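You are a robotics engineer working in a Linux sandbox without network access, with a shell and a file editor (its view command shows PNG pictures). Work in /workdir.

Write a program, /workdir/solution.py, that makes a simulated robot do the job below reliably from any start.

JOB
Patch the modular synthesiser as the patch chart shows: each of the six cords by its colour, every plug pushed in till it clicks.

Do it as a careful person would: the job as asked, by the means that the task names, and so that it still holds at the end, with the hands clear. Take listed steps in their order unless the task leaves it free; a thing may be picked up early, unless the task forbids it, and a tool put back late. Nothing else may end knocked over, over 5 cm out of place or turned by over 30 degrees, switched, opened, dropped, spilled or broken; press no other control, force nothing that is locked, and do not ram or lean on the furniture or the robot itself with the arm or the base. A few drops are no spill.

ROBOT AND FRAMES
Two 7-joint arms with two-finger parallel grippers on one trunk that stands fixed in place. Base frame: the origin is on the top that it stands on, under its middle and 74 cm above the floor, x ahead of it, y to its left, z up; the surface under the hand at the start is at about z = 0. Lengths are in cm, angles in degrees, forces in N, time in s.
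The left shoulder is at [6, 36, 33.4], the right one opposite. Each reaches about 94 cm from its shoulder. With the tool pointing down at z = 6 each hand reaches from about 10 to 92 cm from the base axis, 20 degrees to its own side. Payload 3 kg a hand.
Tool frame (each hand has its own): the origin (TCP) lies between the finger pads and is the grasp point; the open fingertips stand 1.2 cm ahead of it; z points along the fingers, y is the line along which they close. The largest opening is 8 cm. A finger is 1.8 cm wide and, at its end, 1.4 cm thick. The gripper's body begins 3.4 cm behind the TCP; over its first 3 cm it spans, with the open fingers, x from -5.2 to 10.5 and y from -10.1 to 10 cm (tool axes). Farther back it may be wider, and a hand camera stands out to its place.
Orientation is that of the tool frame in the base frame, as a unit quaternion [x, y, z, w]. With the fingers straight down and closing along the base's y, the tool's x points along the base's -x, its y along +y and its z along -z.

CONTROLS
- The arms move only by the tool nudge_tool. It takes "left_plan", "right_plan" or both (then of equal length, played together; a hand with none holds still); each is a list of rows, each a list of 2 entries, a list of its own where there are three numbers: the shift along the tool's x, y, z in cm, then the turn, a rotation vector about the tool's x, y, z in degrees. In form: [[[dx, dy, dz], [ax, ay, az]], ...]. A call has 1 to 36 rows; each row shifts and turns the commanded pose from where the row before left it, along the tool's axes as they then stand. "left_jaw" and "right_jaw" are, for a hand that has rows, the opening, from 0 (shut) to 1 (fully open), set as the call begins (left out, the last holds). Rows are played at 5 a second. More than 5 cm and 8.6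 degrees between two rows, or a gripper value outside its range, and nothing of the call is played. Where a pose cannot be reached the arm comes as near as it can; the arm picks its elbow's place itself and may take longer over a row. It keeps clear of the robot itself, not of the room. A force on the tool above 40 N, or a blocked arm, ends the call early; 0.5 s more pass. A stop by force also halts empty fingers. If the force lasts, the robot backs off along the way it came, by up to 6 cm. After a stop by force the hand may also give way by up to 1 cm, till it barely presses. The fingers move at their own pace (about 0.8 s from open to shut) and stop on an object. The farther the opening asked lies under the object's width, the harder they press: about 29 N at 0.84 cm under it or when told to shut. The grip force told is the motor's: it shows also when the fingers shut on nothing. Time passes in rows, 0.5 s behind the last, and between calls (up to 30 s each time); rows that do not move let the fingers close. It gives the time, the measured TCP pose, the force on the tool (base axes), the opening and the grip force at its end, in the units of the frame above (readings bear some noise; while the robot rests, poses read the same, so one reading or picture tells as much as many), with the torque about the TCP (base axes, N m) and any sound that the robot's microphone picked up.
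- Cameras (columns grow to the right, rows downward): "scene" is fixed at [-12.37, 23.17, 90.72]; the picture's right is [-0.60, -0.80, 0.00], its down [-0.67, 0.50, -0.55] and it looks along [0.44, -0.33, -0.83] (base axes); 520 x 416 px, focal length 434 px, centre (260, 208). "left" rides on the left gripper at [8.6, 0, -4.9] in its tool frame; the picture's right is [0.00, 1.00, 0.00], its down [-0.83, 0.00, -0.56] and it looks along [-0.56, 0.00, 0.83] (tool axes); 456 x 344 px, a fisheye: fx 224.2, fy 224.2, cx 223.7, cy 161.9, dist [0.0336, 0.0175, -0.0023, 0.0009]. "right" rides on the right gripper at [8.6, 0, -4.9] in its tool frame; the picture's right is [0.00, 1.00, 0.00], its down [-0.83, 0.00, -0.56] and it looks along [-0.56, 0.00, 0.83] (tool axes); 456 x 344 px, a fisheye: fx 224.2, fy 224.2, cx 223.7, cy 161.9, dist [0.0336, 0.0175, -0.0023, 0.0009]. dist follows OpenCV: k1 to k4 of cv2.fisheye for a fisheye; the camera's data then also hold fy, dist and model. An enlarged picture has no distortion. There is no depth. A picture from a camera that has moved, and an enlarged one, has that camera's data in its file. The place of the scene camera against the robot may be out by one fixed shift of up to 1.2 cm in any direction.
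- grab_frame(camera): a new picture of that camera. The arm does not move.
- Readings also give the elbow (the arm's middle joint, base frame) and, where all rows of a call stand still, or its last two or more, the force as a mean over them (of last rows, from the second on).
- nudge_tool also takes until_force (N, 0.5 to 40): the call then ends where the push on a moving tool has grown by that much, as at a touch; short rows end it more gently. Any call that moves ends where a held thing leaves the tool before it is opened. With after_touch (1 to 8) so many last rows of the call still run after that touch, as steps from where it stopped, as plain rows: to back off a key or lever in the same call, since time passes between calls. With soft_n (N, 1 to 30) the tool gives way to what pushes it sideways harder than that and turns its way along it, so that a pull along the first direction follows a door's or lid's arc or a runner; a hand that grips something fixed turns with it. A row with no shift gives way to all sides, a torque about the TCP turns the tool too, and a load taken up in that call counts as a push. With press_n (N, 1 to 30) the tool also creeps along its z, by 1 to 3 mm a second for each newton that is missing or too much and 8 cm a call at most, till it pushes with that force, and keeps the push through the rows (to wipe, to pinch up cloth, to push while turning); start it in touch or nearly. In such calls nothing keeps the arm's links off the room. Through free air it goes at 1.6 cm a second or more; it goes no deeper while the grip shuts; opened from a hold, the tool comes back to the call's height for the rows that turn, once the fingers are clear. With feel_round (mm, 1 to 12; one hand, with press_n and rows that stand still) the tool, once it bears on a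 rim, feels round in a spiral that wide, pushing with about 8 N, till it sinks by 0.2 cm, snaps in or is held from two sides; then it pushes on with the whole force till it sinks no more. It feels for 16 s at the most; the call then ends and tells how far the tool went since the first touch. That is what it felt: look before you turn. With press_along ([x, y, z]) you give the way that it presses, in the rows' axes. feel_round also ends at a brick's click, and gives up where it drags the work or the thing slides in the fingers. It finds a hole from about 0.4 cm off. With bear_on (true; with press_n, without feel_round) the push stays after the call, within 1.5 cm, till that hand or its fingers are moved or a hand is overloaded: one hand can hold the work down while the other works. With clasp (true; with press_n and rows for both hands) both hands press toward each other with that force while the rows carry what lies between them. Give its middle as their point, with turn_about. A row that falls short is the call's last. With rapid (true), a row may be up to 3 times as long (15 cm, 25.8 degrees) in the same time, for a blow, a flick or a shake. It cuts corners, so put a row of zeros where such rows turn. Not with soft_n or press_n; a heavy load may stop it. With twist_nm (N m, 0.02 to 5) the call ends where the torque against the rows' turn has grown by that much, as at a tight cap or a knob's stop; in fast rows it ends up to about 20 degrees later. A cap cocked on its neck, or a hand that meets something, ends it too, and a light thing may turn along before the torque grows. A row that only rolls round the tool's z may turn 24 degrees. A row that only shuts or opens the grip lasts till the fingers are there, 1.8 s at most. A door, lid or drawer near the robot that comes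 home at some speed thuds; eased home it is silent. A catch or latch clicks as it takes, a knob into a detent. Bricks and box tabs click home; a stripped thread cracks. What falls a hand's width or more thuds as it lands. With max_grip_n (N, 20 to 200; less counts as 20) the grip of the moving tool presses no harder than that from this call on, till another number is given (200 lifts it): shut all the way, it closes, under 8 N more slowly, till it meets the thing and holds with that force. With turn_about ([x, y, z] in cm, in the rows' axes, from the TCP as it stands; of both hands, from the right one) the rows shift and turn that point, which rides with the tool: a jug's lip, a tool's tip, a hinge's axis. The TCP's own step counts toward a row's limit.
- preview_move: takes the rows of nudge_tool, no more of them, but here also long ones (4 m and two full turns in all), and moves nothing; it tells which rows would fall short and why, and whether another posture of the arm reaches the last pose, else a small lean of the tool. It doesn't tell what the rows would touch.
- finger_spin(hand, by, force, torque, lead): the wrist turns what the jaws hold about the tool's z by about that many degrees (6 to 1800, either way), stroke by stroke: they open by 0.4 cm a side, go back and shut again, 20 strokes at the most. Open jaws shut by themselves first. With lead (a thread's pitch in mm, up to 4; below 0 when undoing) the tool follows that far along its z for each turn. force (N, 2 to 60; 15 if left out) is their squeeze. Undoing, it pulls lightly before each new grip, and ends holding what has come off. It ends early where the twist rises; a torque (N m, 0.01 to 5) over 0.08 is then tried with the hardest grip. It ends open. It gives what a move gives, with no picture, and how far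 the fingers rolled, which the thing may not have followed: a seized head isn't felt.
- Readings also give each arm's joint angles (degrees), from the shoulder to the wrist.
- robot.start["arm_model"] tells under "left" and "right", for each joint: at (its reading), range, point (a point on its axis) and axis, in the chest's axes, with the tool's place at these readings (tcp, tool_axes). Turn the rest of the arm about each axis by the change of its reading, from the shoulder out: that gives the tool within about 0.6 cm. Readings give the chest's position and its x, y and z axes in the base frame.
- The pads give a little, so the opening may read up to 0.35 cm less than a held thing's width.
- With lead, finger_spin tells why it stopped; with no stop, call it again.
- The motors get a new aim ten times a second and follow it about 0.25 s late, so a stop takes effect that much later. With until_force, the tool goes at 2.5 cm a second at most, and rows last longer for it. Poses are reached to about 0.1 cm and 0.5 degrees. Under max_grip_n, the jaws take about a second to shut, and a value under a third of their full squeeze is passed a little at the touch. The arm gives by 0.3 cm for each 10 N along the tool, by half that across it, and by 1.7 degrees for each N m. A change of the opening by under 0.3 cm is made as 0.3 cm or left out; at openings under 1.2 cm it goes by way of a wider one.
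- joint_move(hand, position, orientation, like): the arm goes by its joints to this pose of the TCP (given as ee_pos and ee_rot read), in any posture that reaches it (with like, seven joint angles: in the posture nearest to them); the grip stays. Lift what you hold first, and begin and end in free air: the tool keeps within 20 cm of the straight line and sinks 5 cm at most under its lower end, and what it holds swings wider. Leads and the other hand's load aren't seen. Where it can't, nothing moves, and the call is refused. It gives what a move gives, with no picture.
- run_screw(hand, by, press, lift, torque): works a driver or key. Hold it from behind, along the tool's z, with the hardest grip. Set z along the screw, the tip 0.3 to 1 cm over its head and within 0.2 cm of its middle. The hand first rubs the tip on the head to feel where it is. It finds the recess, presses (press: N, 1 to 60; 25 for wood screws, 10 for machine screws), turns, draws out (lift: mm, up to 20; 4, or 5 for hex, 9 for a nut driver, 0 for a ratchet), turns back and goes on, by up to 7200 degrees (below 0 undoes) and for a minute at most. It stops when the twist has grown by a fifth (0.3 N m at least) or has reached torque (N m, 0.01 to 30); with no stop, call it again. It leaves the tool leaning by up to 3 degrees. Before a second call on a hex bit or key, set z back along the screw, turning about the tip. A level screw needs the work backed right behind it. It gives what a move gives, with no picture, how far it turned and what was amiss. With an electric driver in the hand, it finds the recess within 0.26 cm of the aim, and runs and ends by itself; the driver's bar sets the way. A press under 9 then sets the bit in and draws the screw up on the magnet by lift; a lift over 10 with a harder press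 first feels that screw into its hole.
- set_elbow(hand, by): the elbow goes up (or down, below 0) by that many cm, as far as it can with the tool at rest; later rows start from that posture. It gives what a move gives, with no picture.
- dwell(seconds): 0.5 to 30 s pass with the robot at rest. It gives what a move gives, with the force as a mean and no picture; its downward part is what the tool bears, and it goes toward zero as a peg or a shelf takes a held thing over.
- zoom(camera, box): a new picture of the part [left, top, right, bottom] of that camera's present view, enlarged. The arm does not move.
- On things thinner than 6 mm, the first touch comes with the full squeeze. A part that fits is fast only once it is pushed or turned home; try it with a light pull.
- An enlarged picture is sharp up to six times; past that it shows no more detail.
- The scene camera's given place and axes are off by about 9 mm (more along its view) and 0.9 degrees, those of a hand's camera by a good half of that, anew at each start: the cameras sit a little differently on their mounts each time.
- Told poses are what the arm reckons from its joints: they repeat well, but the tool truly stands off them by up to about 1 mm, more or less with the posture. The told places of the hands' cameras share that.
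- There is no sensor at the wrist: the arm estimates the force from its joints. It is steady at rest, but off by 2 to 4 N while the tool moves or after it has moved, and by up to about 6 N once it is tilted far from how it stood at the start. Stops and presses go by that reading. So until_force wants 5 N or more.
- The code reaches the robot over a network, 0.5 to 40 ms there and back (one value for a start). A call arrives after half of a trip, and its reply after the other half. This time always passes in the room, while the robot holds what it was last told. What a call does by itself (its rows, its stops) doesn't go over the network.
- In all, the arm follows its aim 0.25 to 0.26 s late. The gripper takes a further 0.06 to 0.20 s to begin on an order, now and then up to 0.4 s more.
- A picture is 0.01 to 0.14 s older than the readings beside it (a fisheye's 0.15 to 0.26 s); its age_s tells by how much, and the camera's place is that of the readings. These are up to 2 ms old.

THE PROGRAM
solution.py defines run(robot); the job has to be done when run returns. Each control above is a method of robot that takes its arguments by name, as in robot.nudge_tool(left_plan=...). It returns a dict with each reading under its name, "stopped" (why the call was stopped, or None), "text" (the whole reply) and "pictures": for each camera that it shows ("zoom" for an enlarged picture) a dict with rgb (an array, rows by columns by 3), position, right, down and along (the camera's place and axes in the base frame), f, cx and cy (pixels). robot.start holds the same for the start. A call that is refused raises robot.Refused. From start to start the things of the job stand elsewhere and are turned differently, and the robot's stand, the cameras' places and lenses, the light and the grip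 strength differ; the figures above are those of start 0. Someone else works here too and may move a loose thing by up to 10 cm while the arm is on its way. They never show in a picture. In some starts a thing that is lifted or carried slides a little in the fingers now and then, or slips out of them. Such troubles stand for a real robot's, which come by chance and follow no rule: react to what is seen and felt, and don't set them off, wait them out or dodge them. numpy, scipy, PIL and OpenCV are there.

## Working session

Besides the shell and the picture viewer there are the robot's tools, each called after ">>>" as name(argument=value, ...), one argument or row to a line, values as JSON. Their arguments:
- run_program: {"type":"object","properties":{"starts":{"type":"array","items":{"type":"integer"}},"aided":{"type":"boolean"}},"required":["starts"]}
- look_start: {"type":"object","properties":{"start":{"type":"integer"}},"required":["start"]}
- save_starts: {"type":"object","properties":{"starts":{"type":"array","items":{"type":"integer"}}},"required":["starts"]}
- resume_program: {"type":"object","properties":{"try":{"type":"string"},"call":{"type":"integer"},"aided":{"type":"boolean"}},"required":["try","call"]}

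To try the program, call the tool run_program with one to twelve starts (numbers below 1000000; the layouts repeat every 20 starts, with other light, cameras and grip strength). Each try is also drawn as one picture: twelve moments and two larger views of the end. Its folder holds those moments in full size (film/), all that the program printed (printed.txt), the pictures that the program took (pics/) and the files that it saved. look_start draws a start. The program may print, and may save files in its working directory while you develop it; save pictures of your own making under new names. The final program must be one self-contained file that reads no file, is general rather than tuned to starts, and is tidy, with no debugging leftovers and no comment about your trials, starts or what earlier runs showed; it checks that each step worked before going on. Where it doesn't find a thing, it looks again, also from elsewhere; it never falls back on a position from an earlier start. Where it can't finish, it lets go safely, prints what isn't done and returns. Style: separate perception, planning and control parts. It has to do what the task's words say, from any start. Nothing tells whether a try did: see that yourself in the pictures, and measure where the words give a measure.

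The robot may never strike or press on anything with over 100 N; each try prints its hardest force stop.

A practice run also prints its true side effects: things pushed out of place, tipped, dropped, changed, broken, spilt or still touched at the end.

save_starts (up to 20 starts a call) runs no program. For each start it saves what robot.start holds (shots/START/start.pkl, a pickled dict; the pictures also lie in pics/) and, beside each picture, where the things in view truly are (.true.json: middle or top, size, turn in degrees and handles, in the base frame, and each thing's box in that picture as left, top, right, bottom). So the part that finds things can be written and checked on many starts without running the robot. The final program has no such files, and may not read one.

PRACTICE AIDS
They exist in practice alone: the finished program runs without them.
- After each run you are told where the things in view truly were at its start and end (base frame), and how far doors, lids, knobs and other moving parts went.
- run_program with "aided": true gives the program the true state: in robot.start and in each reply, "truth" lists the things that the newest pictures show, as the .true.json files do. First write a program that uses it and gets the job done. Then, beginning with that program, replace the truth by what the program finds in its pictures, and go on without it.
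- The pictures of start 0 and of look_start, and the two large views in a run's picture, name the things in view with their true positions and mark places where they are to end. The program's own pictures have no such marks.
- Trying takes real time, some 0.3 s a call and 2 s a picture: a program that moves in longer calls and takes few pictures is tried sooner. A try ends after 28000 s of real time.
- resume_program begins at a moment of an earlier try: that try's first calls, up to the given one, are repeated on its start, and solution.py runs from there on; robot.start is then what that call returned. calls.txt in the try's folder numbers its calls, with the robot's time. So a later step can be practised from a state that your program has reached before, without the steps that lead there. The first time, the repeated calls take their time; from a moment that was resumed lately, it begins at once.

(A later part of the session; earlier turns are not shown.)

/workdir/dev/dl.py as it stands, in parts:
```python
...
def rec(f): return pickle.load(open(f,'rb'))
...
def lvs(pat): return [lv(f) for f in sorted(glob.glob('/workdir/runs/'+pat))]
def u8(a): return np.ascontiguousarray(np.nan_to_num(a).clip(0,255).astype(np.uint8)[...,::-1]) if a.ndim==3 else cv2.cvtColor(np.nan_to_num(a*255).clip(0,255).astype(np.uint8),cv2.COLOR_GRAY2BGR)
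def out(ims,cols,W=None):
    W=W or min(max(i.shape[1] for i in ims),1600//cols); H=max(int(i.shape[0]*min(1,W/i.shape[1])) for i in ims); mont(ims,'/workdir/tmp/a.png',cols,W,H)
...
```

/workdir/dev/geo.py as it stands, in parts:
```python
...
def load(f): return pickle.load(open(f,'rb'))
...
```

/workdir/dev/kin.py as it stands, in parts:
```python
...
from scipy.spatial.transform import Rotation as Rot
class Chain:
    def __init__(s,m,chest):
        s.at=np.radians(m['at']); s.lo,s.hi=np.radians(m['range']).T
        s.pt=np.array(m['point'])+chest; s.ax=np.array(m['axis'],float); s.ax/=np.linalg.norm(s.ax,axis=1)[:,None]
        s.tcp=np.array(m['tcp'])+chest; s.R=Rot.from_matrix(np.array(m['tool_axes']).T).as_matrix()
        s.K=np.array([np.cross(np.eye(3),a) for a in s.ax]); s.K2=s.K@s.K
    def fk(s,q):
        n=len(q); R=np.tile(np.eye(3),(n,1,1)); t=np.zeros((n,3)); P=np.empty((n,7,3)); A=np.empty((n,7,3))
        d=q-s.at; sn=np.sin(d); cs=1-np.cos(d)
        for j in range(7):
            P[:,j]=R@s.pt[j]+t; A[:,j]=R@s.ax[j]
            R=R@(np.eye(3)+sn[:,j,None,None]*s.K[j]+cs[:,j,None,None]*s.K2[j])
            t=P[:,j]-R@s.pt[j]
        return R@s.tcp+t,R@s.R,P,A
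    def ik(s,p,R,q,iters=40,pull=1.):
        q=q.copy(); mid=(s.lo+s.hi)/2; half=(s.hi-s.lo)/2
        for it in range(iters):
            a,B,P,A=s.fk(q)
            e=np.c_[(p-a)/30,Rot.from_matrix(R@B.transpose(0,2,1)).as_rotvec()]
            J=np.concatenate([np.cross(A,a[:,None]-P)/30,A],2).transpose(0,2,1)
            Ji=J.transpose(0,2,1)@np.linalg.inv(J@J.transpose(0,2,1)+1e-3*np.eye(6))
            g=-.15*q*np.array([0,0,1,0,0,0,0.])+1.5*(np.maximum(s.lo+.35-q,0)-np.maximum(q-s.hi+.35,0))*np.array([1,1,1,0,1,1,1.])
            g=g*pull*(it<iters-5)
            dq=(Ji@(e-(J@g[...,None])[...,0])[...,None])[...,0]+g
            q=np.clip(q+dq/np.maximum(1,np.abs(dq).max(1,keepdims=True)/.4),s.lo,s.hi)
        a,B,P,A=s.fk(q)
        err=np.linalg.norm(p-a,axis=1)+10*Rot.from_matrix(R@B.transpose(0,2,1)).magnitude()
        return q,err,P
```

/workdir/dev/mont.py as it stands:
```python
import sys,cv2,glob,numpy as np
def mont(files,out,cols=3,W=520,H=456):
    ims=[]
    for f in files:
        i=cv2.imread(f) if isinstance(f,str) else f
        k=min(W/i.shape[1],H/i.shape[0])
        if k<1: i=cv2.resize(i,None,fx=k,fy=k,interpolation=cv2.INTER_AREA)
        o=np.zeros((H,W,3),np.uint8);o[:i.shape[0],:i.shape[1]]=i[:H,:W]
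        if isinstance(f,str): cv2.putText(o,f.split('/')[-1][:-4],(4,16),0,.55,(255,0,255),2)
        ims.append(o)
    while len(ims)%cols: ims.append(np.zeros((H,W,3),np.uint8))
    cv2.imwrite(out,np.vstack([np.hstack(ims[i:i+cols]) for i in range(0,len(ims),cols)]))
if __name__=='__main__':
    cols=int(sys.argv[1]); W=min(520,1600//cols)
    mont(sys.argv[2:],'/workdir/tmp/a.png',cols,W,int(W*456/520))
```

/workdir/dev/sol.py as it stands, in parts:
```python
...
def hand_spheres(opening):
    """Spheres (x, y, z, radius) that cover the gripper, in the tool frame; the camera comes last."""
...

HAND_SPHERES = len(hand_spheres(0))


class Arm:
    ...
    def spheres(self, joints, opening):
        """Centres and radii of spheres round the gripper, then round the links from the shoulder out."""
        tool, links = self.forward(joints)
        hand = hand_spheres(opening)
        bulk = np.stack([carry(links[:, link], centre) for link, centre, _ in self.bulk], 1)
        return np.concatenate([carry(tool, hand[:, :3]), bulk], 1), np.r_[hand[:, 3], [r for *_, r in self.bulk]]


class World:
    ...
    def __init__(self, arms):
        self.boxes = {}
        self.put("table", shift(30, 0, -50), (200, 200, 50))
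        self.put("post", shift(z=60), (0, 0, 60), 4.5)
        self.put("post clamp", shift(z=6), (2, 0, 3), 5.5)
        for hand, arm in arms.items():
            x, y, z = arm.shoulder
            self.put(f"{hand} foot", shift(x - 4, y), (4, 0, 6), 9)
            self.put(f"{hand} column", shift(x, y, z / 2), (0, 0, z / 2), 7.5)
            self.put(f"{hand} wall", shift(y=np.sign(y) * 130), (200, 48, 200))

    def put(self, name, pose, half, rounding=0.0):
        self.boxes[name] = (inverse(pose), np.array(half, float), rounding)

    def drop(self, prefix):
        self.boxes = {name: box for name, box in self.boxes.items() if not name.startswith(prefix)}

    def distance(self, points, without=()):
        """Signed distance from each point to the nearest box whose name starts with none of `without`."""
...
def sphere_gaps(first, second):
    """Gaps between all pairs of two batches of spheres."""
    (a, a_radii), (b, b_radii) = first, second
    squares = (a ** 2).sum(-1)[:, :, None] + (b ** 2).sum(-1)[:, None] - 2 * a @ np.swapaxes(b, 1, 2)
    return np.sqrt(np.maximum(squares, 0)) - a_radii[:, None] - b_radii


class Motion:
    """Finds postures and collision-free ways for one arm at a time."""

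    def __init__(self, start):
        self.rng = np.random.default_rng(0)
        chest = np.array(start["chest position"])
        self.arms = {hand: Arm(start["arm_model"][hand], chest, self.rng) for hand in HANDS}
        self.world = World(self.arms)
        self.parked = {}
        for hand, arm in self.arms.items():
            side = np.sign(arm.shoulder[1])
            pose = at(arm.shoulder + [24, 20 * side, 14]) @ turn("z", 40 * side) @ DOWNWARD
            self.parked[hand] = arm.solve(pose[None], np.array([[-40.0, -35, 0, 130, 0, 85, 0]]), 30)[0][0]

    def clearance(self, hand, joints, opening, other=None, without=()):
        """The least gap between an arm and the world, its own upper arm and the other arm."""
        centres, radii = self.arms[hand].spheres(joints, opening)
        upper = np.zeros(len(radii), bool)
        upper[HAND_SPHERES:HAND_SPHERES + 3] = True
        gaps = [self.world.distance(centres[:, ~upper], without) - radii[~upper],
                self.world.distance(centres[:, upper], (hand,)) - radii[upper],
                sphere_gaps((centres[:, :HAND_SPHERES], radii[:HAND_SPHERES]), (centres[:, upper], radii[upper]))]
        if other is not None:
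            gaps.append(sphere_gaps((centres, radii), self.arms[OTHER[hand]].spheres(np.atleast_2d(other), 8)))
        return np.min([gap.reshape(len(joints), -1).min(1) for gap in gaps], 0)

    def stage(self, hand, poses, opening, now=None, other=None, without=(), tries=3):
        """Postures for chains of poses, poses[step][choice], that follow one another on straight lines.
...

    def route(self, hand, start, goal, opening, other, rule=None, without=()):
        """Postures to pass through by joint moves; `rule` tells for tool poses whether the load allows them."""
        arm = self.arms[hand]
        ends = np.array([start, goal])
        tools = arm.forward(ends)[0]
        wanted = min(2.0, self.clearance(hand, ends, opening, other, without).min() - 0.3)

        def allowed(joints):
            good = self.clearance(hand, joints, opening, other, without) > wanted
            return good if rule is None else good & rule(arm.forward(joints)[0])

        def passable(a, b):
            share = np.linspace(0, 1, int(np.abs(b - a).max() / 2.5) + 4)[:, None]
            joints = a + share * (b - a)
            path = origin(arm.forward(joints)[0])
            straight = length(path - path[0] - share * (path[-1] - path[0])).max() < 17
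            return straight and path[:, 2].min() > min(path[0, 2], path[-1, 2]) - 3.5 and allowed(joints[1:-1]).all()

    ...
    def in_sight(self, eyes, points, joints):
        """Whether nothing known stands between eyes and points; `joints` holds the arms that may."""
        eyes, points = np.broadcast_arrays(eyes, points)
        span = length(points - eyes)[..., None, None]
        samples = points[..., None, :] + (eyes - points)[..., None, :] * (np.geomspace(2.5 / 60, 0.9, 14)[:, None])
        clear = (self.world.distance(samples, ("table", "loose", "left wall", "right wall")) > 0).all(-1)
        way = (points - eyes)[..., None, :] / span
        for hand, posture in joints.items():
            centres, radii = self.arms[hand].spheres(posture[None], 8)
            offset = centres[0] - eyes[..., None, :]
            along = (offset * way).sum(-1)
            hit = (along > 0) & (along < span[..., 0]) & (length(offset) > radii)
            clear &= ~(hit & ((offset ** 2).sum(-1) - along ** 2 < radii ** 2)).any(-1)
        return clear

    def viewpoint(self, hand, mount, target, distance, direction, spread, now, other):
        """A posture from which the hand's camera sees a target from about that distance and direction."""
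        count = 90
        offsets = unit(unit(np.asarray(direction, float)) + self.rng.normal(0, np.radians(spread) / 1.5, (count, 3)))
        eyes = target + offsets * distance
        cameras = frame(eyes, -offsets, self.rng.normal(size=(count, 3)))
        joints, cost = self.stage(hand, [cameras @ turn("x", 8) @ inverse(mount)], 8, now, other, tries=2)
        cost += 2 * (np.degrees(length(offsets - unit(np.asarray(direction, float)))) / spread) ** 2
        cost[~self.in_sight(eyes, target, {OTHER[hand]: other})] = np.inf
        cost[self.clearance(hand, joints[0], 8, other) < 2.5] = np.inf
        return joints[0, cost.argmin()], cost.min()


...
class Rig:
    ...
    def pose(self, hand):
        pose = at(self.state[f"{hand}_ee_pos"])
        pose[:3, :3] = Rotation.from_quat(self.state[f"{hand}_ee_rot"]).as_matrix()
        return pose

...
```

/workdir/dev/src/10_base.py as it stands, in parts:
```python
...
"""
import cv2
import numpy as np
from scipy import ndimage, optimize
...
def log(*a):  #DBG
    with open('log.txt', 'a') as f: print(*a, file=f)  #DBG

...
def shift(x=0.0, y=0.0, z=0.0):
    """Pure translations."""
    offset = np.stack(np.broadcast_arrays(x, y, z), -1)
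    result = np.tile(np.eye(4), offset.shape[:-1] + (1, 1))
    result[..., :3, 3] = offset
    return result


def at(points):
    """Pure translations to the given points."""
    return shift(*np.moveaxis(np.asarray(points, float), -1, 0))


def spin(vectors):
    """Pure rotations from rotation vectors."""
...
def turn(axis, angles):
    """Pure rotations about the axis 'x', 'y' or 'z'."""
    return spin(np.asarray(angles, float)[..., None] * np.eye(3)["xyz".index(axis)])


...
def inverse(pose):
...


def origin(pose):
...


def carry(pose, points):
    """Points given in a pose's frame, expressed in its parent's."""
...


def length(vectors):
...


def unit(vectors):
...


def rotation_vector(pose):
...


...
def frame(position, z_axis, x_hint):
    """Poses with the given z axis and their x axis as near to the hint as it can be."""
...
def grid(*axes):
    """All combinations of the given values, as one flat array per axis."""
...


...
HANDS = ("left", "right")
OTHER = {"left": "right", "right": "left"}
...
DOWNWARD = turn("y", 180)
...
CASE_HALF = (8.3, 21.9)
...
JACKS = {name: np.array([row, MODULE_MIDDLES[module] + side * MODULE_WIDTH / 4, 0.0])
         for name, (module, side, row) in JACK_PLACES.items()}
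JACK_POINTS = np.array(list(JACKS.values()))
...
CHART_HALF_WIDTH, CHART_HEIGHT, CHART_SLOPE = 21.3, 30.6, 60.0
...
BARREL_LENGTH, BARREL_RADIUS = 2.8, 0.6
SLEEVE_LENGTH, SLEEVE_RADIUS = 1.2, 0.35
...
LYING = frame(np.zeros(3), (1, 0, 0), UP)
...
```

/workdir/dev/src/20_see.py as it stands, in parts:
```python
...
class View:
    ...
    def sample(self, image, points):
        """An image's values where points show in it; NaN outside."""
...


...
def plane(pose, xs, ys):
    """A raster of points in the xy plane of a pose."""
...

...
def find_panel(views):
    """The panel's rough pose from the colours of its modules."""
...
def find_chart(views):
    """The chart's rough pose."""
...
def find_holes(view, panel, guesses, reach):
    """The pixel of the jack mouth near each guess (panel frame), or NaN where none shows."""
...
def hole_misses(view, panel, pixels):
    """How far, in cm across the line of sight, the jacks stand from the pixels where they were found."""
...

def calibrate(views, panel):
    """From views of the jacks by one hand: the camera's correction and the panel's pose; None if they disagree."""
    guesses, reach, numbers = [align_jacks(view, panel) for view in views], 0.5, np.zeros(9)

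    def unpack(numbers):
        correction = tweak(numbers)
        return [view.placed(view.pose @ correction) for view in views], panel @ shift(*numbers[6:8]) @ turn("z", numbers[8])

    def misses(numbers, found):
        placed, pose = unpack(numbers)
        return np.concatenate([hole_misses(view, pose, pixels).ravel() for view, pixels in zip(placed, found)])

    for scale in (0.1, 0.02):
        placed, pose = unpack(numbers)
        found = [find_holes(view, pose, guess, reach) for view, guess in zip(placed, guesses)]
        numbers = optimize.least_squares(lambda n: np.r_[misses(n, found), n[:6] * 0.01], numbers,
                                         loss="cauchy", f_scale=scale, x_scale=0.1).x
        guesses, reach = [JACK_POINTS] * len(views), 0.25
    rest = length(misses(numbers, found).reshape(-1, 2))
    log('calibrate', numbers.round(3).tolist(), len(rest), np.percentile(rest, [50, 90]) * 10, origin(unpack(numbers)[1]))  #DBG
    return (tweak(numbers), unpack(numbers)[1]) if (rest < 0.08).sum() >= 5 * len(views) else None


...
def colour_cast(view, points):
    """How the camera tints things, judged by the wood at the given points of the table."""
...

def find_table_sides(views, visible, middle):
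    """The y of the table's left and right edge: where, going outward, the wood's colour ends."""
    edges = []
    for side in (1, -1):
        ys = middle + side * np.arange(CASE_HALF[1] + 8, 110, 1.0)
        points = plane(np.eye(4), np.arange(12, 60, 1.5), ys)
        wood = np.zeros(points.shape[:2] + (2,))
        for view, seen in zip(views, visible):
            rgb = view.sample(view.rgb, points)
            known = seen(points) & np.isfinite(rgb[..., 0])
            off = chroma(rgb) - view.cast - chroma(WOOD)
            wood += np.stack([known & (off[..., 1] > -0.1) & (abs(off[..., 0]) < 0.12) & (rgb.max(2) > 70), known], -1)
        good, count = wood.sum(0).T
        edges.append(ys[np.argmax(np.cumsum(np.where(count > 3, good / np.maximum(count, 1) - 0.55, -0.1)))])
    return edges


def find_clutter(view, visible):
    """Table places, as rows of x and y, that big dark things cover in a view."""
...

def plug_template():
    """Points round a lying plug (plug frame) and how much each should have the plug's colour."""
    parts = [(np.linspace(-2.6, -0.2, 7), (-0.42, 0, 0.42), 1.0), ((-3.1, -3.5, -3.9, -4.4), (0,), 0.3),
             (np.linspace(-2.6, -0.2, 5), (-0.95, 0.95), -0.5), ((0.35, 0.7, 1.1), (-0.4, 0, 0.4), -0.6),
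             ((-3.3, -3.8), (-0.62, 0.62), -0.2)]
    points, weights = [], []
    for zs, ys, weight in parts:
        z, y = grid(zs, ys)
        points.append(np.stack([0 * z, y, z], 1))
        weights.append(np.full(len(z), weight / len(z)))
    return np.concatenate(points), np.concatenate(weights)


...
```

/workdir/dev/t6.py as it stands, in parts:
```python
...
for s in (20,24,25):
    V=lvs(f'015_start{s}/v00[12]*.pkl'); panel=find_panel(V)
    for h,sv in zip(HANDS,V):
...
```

View /workdir/tmp/a.png

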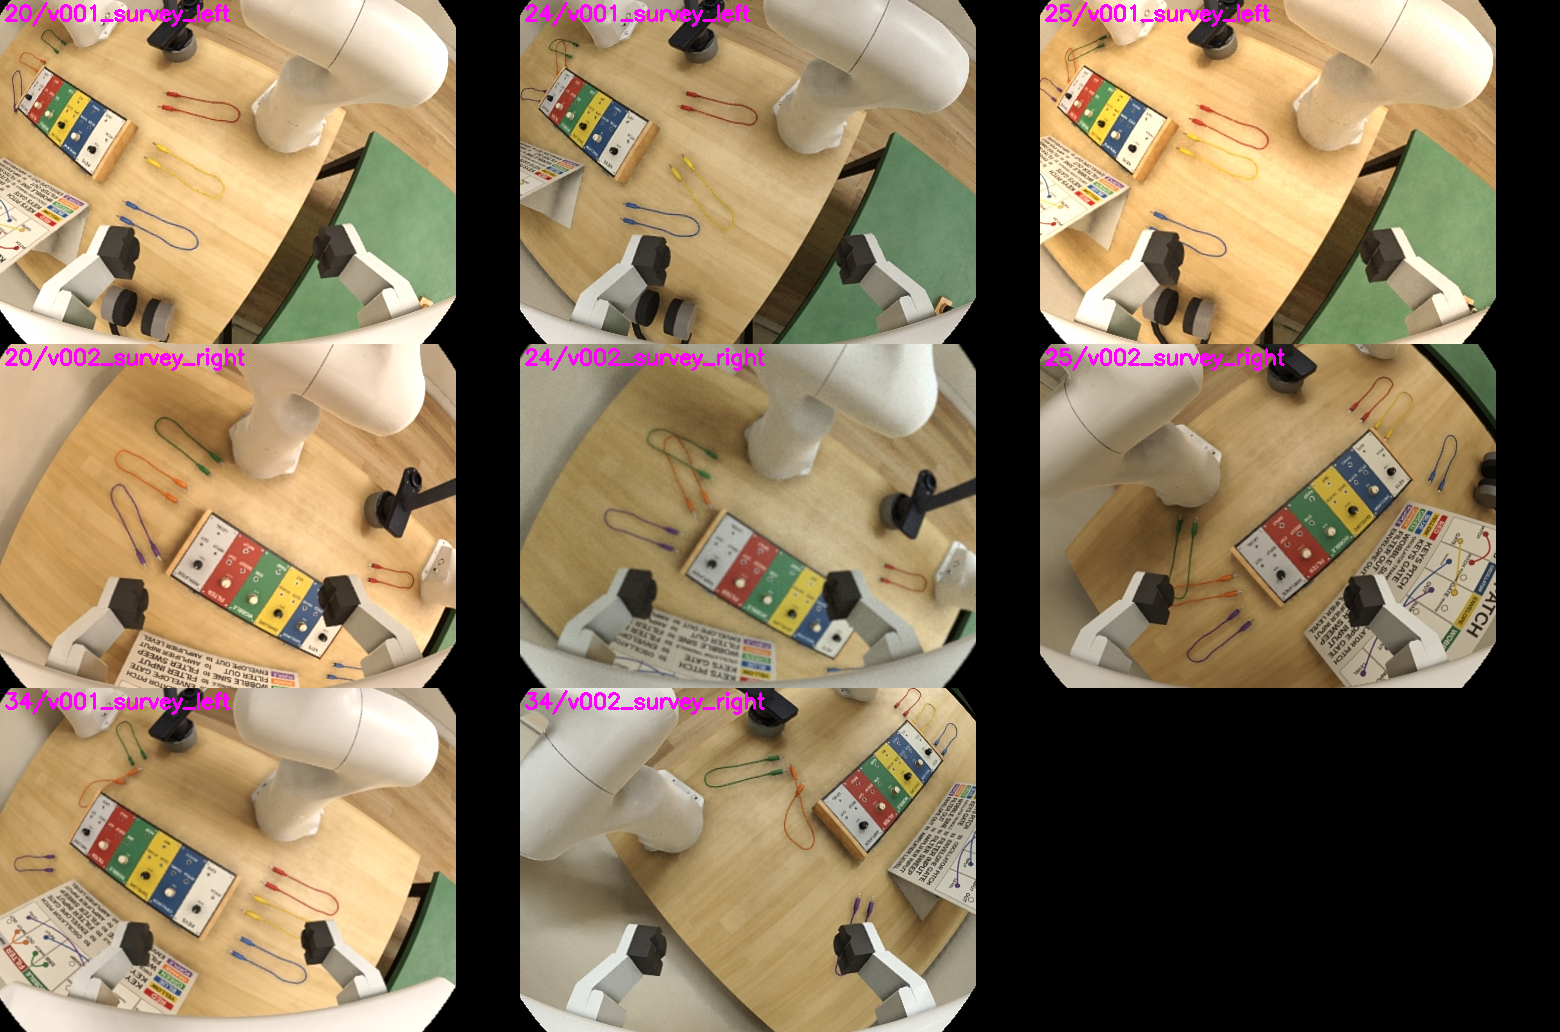

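```bash
cd /workdir; cat > dev/t7.py <<'E'
from dl import *
sol.log=lambda *a:0
ims=[]
for s in (20,24,25,34):
    st=pickle.load(open(f'/workdir/shots/{s-20}/start.pkl','rb')); m=Motion(st)
    V=lvs(f'015_start{s}/v00[12]*.pkl'); panel=find_panel(V); chart=find_chart(V)
    m.world.put("synth", panel @ shift(z=-2.5), CASE_HALF + (4.1,))
    m.world.put("chart", chart @ shift(CHART_HEIGHT / 2, 0, -3), (CHART_HEIGHT / 2, CHART_HALF_WIDTH, 3), 1.5)
    vis=[]
    for v in V:
        v.cast=colour_cast(v,plane(np.eye(4),np.arange(10,55),np.arange(-45,45)))
        vis.append(lambda P,v=v: m.in_sight(v.eye,P,v.rec['joints']))
    t=time.time(); e=find_table_sides(V,vis,origin(panel)[1]); print(s,origin(panel),e,np.array(e)-origin(panel)[1],[v.cast for v in V],round(time.time()-t,1))
    for v,f in zip(V,vis):
        C=find_clutter(v,f); print('  ',[(c.min(0),c.max(0)) for c in C])
        P=plane(np.eye(4),np.arange(85,-10,-.5),np.arange(100,-100,-.5)); o=v.sample(v.rgb,P); o[~f(P)]*=.5; o=u8(o)
        for c in C:
            for x,y in c: cv2.circle(o,(int((100-y)*2),int((85-x)*2)),0,(255,0,255))
        for y in e: cv2.line(o,(int((100-y)*2),0),(int((100-y)*2),200),(0,0,255))
        ims.append(o)
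out(ims,2)
E
python3 dev/t7.py
```

```text
20 [ 33.32 -16.82   5.  ] [np.float64(57.075), np.float64(-85.72500000000001)] [ 73.9 -68.9] [array([ 0.01, -0.01], dtype=float32), array([ 0.01, -0.05], dtype=float32)] 0.1
   [(array([53., 52.]), array([57., 58.])), (array([65., 25.]), array([71., 28.]))]
   []
24 [ 32.92 -16.2    5.  ] [np.float64(49.7), np.float64(-85.10000000000001)] [ 65.9 -68.9] [array([-0.02, -0.04], dtype=float32), array([-0.06, -0.12], dtype=float32)] 0.1
   [(array([52., 51.]), array([58., 58.])), (array([64., 25.]), array([72., 29.]))]
   []
25 [ 33.58 -17.     5.  ] [np.float64(49.900000000000006), np.float64(-82.9)] [ 66.9 -65.9] [array([0.01, 0.02], dtype=float32), array([0.  , 0.02], dtype=float32)] 0.1
   [(array([66., 25.]), array([69., 28.]))]
   [(array([16., 52.]), array([56., 56.])), (array([32., 90.]), array([41., 98.])), (array([60., 29.]), array([66., 43.]))]
34 [33.7  13.88  5.  ] [np.float64(61.775), np.float64(-52.025000000000006)] [ 47.9 -65.9] [array([0.01, 0.02], dtype=float32), array([-0.03, -0.05], dtype=float32)] 0.1
   [(array([  8., -64.]), array([ 15., -53.]))]
   [(array([32., 86.]), array([43., 98.]))]
```

View /workdir/tmp/a.png

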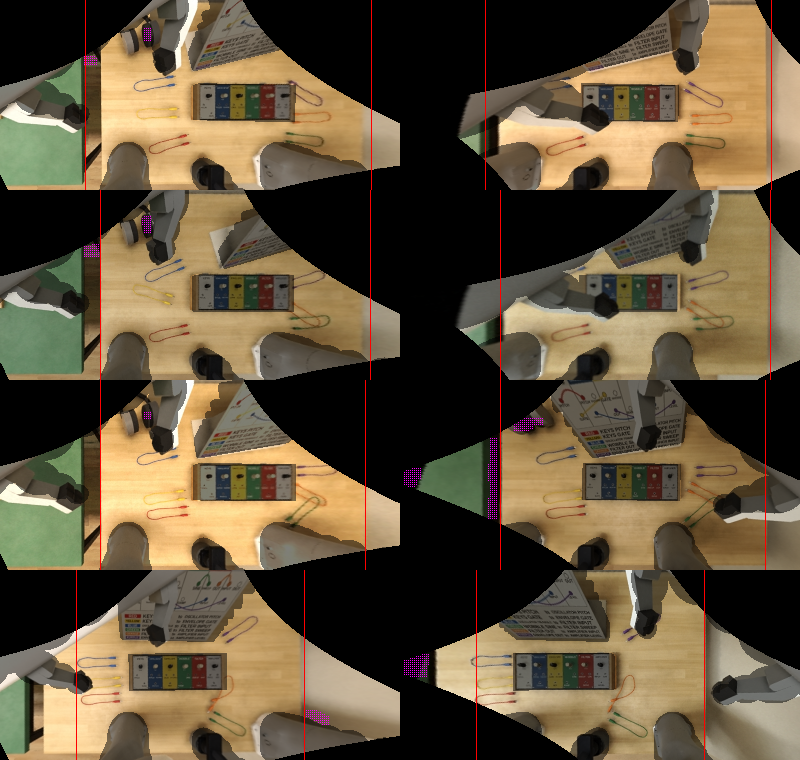

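```bash
cd /workdir; python3 - <<'E'
import re
p='dev/src/20_see.py'; s=open(p).read()
a=s.index('def find_table_sides'); b=s.index('def plug_template')
s=s[:a]+s[b:]
s=s.replace('''def calibrate(views, panel):''','''def refine_panel(view, panel, jack, taken):
    """The panel's pose, shifted to fit the open jacks round the given one; also whether that one shows."""
    wanted = np.array([name not in taken and length(JACKS[name] - JACKS[jack]) < 8 for name in JACKS])
    pixels = np.full((len(JACKS), 2), np.nan)
    pixels[wanted] = find_holes(view, panel, JACK_POINTS[wanted], 0.35)

    def misses(numbers):
        return np.r_[hole_misses(view, panel @ at(numbers), pixels).ravel() / 0.015, numbers / 0.3]

    numbers = optimize.least_squares(misses, np.zeros(3), loss="soft_l1", x_scale=0.1).x
    agree = length(hole_misses(view, panel @ at(numbers), pixels)) < 0.05
    names = [name for name, pixel in zip(JACKS, pixels) if np.isfinite(pixel[0])]
    log('   holes', numbers.round(3).tolist(), dict(zip(names, (10 * length(hole_misses(view, panel @ at(numbers), pixels))).round(2).tolist())))  #DBG
    return panel @ at(numbers), jack in np.array(names)[agree]


def calibrate(views, panel):''')
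open(p,'w').write(s)

p='dev/src/30_plan.py'; s=open(p).read()
s=s.replace('''            self.put(f"{hand} wall", shift(y=np.sign(y) * 130), (200, 48, 200))
''','''        self.put("fence ahead", shift(x=FENCE_AHEAD + 50), (50, 200, 200))
''')
s=s.replace('''    def drop(self, prefix):''','''    def fence(self, left, right):
        """Keeps the arms between two upright planes."""
        self.put("fence left", shift(y=left + 50), (200, 50, 200))
        self.put("fence right", shift(y=right - 50), (200, 50, 200))

    def drop(self, prefix):''')
s=s.replace('''HAND_SPHERES = len(hand_spheres(0))
''','''HAND_SPHERES = len(hand_spheres(0))
FENCE_AHEAD, FENCE_ASIDE, FENCE_LEAST = 76.0, 64.0, 51.0
''')
a=s.index('        self.parked = {}'); b=s.index('    def clearance(')
s=s[:a]+'''        self.parked = {}

    def choose_parking(self):
        """Folds each arm up above its base, turned as far outward as there is room."""
        postures = np.array([[swivel, -45, 0, 115, 0, 105, 0] for swivel in range(-40, 11, 5)], float)
        for hand in HANDS:
            self.parked[hand] = postures[np.argmax(np.minimum(self.clearance(hand, postures, 8), 2))]

'''+s[b:]
s=s.replace('("table", "loose", "left wall", "right wall")','("table", "unseen", "fence")')
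s=s.replace('''class Motion:''','''class Chain:
    """Poses that a hand passes on straight lines, the arm's postures there, and how awkward they are."""

    def __init__(self, hand, poses, joints, costs, choice=None):
        self.choice = int(np.argmin(costs)) if choice is None else choice
        self.hand, self.cost = hand, costs[self.choice]
        self.poses, self.joints = np.stack(np.broadcast_arrays(*poses))[:, self.choice], joints[:, self.choice]


class Motion:''')
s=s.replace('''    def route(self,''','''    def best(self, hand, poses, price, opening, now=None, without=()):
        """The cheapest of several chains, with the other arm parked."""
        joints, costs = self.stage(hand, poses, opening, now, self.parked[OTHER[hand]], without)
        return Chain(hand, poses, joints, costs + price)

    def route(self,''')
s=s.replace('''        wanted = min(2.0, self.clearance(hand, ends, opening, other, without).min() - 0.3)

        def allowed(joints):
            good = self.clearance(hand, joints, opening, other, without) > wanted
''','''        room = self.clearance(hand, ends, opening, other, without) - 0.3

        def allowed(joints):
            wanted = np.minimum(2.5, (room + length(joints[:, None] - ends) / 25).min(1))
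            good = self.clearance(hand, joints, opening, other, without) > wanted
''')
a=s.index('        count = 90\n')
s=s[:a]+'''        direction = unit(np.asarray(direction, float))
        offsets = unit(direction + self.rng.normal(0, np.radians(spread) / 1.5, (90, 3)))
        eyes = target + offsets * distance
        poses = [frame(eyes, -offsets, self.rng.normal(size=eyes.shape)) @ turn("x", -AIM_ABOVE) @ inverse(mount)]
        joints, costs = self.stage(hand, poses, 8, now, other, tries=2)
        costs += 2 * (np.degrees(length(offsets - direction)) / spread) ** 2
        costs[~self.in_sight(eyes, target, {OTHER[hand]: other})] = np.inf
        costs[self.clearance(hand, joints[0], 8, other) < 2.5] = np.inf
        return Chain(hand, poses, joints, costs)


# Where the tools stand in the frame of the plug that they hold.
GIVE = frame((0.8, 0, 0.1), (-1, 0, 0), (0, 0, 1))
TAKE = shift(z=-2.2)
TAIL = np.array([0, 0, -BARREL_LENGTH - SLEEVE_LENGTH])
PICK_OPENING, TAKE_OPENING, LOOSE_OPENING = 2.5, 4.5, 1.9
HOVER, HANGING, AIM_HEIGHT = 7.0, 42.0, 2.4


def lifted(pose, height):
    """The same pose at another height."""
    return shift(z=height - pose[..., 2, 3]) @ pose


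def between(first, second, share):
    """A pose on the straight way from one pose to another."""
    change = inverse(first) @ second
    return first @ at(origin(change) * share) @ spin(rotation_vector(change) * share)


def squared(values, scale):
    return (np.maximum(values, 0) / scale) ** 2


class Planner:
    """Works out how a plug gets from the table through both hands into its jack."""

    def __init__(self, motion, panel):
        self.motion, self.world, self.panel = motion, motion.world, panel

    def mouth(self, jack):
        return carry(self.panel, JACKS[jack])

    def anchor(self, jack):
        """Where the cord leaves a plug that sits in the jack."""
        return self.mouth(jack) - TAIL

    def pick(self, hand, grasp, anchor, now):
        """Down to a grasp and up again: till the cord hangs free, or a little towards its anchor."""
        if anchor is None:
            x, y, z = grid((0, 10, -8), (0, -12, 12, -24, 24), (HANGING, HANGING - 12))
            tops, price = shift(x, y) @ lifted(grasp, z), np.hypot(x, y) / 20 + (HANGING - z) / 6
        else:
            share, z = grid((0.15, 0.35, 0.6), (21, 17))
            tops, price = at((anchor - origin(grasp)) * [1, 1, 0] * share[:, None]) @ lifted(grasp, z), share
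        hover = shift(z=HOVER) @ grasp
        chain = self.motion.best(hand, [hover, grasp, hover, between(hover, tops, 0.5), tops], price, PICK_OPENING,
                                 now, ("table",))
        return chain

    def insertion(self, hand, jack, cord_way, seated, now=None):
        """Down into a jack, with the side where the cord leaves the fingers turned about the given way."""
        tools = self.panel @ at(JACKS[jack]) @ turn("z", np.arange(0, 360, 10)) @ DOWNWARD @ TAKE
        price = squared(np.degrees(np.arccos(np.clip(-tools[:, :3, 0] @ cord_way, -1, 1))) - 25, 35)
        for other in seated:
            x, y, _ = carry(inverse(tools), self.mouth(other)).T
            price += 1.5 * ((x > 0) & (x < 6) & (abs(y) < 1.6)) + squared(4.2 - np.hypot(2 * x, y), 0.8)
        poses = [lifted(tools, 20), shift(z=AIM_HEIGHT) @ tools, tools]
        return self.motion.best(hand, poses, price, LOOSE_OPENING, now, ("synth",))

    def handover(self, pick, insertion, anchor):
        """The giver's chain (offer, draw back) and the taker's (wait, line up, take, roll both ways)."""
        giver, taker, rng, count = pick.hand, insertion.hand, self.motion.rng, 260
        if anchor is None:
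            middle = (origin(pick.poses[-1]) + origin(self.panel)) / 2
            places = rng.uniform([22, middle[1] - 22, 46], [42, middle[1] + 22, 52], (count, 3))
            price = length((places - middle)[:, :2]) / 25
        else:
            places = anchor + rng.uniform([-11, -12, 12], [7, 12, 17], (count, 3))
            price = squared(length(places - anchor) - 16, 3)
        outward = np.sign(self.motion.arms[giver].shoulder[1]) * 90
        azimuth, tilt, roll = rng.uniform([outward - 85, 52, -25], [outward + 85, 88, 25], (count, 3)).T
        level = at(places) @ turn("z", azimuth) @ turn("y", 180 - tilt) @ turn("z", 180)
        give, take = level @ turn("z", roll) @ GIVE, level @ TAKE
        offers = [give, give @ shift(3, 0, -8)]
        takes = [take @ shift(3, 0, -6), take @ shift(z=-3), take, take @ turn("z", -40), take @ turn("z", 40)]
        offer_joints, costs = self.motion.stage(giver, offers, 3, pick.joints[-1])
        kept = np.argsort(costs + price)[:110]
        offers, takes = [poses[kept] for poses in offers], [poses[kept] for poses in takes]
        offer_joints, costs = offer_joints[:, kept], (costs + price + squared(abs(roll), 30))[kept]
        take_joints, take_costs = self.motion.stage(taker, takes, TAKE_OPENING, insertion.joints[0])
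        costs += take_costs
        for offer, take in ((0, 0), (0, 2), (1, 3), (1, 4)):
            gaps = sphere_gaps(self.motion.arms[giver].spheres(offer_joints[offer], 3),
                               self.motion.arms[taker].spheres(take_joints[take], 3))
            gaps[:, :HAND_SPHERES, :HAND_SPHERES] = np.inf
            gaps = gaps.min((1, 2))
            costs += np.where(gaps < 1.5, np.inf, squared(5 - gaps, 3))
        costs[self.motion.clearance(giver, offer_joints[0], 3, self.motion.parked[taker]) < 1] = np.inf
        for step in (2, 4):
            costs[self.motion.clearance(taker, take_joints[step], 3, self.motion.parked[giver]) < 1] = np.inf
        return Chain(giver, offers, offer_joints, costs), Chain(taker, takes, take_joints, costs)

    def landings(self, foot, litter):
        """Poses for the free plug of a cord that is laid out from a point, with a cost for each."""
        angle, reach = grid(np.arange(0, 360, 10), (23.0, 27.0))
        plugs = at(foot * [1, 1, 0]) @ turn("z", angle) @ shift(reach, 0, BARREL_RADIUS) @ LYING
        room = self.world.distance(carry(plugs, [(0, 0, -4), (0, 0, 0), (0, 0, 4)]), ("table",)).min(1)
        plugs, room = plugs[room > 3], room[room > 3]
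        costs = squared(8 - room, 3)
        if len(litter):
            costs += squared(6 - cKDTree(litter).query(origin(plugs))[0], 4)
        for scatter in (shift(), shift(y=3) @ turn("x", -20), shift(y=-3) @ turn("x", 20)):
            grasps = plugs @ scatter @ GIVE
            costs += np.min([self.motion.stage(hand, [grasps, lifted(grasps, 18)], PICK_OPENING, None,
                                               self.motion.parked[OTHER[hand]], ("table",), 2)[1]
                             for hand in HANDS], 0).clip(0, 5) / 2
        return plugs[np.argsort(costs)[:6]], np.sort(costs)[:6]

    def laying(self, insertion, landing):
        """From where the free plug hangs over its landing, down and across to the jack."""
        above = insertion.poses[0]
        start = at((origin(landing) - origin(above)) * [1, 1, 0]) @ above
        poses = [lifted(start, HANGING + 2), lifted(start, 35), lifted(between(start, above, 0.4), 25), above]
        chain = self.motion.best(insertion.hand, [pose[None] for pose in poses[::-1]], 0, 1, insertion.joints[0])
        chain.poses, chain.joints = chain.poses[::-1], chain.joints[::-1]
        return chain

    def seating(self, hand, jacks, anchor, seated, landings):
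        """The best jack for a plug held lengthwise: cost, jack, insertion, and for a first plug how to lay its cord."""
        options = []
        for jack in jacks:
            if anchor is not None:
                chain = self.insertion(hand, jack, self.panel[:3, 0], seated)
                options.append((chain.cost, jack, chain, None, None))
                continue
            for landing, cost in zip(*landings[jack]):
                chain = self.insertion(hand, jack, landing[:3, 2], seated)
                if np.isfinite(chain.cost):
                    laying = self.laying(chain, landing)
                    options.append((cost + chain.cost + laying.cost, jack, chain, laying, landing))
        return min(options, key=lambda option: option[0], default=(np.inf,) * 5)

    def transfer(self, plugs, jacks, anchor, seated, litter, postures):
        """The best way to get one of the lying plugs into one of the jacks; None if there is none."""
        landings = {jack: self.landings(self.mouth(jack), litter) for jack in jacks} if anchor is None else None
        best = None
        for giver in HANDS:
            picks = [self.pick(giver, plug @ GIVE, anchor, postures[giver]) for plug in plugs]
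            pick = min(picks, key=lambda chain: chain.cost)
            log('   plan', giver, 'pick', [round(p.cost, 1) for p in picks])  #DBG
            if pick.cost < (best.cost if best else np.inf):
                cost, jack, insertion, laying, landing = self.seating(OTHER[giver], jacks, anchor, seated, landings)
                log('     seating', round(cost, 1), jack, '' if landing is None or np.isinf(cost) else origin(landing))  #DBG
                if np.isfinite(cost):
                    offer, take = self.handover(pick, insertion, anchor)
                    log('     handover', round(offer.cost, 1), origin(take.poses[2]), take.poses[2][:3, 2])  #DBG
                    cost += pick.cost + offer.cost
                    if cost < (best.cost if best else np.inf):
                        best = Transfer(cost, pick, offer, take, jack, insertion, laying, landing)
        return best
'''
s=s.replace('''FENCE_AHEAD, FENCE_ASIDE, FENCE_LEAST = 76.0, 64.0, 51.0
''','''FENCE_AHEAD, FENCE_ASIDE, FENCE_LEAST = 76.0, 64.0, 51.0
AIM_ABOVE = 12.0
Transfer = namedtuple("Transfer", "cost pick offer take jack insertion laying landing")
''')
s=s.replace('turn("x", -AIM_ABOVE)','turn("x", -AIM_ABOVE)')
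open(p,'w').write(s)
p='dev/src/10_base.py'; s=open(p).read()
s=s.replace('import cv2\n','from collections import namedtuple\n\nimport cv2\n')
open(p,'w').write(s)
E
python3 - <<'E'
import sys; sys.path.insert(0,'/workdir/dev')
from sol import *
# sign check: where does the target appear with turn('x',8)?
c=frame(np.zeros(3),(0,0,1),(1,0,0))@turn('x',8); print(carry(inverse(c),[0,0,10.]))
l=turn('z',30)@turn('y',180-70)@turn('z',180); print(l[:3,2],l[:3,0])
L=pickle.load(open('/workdir/dev/layouts.pkl','rb')); print(len(L),type(L[0]),[np.shape(x) for x in L[0]])
E
```

```text
[0.   1.39 9.9 ]
[ 0.81  0.47 -0.34] [0.3  0.17 0.94]
20 <class 'tuple'> [(4, 4), (4, 4)]
```

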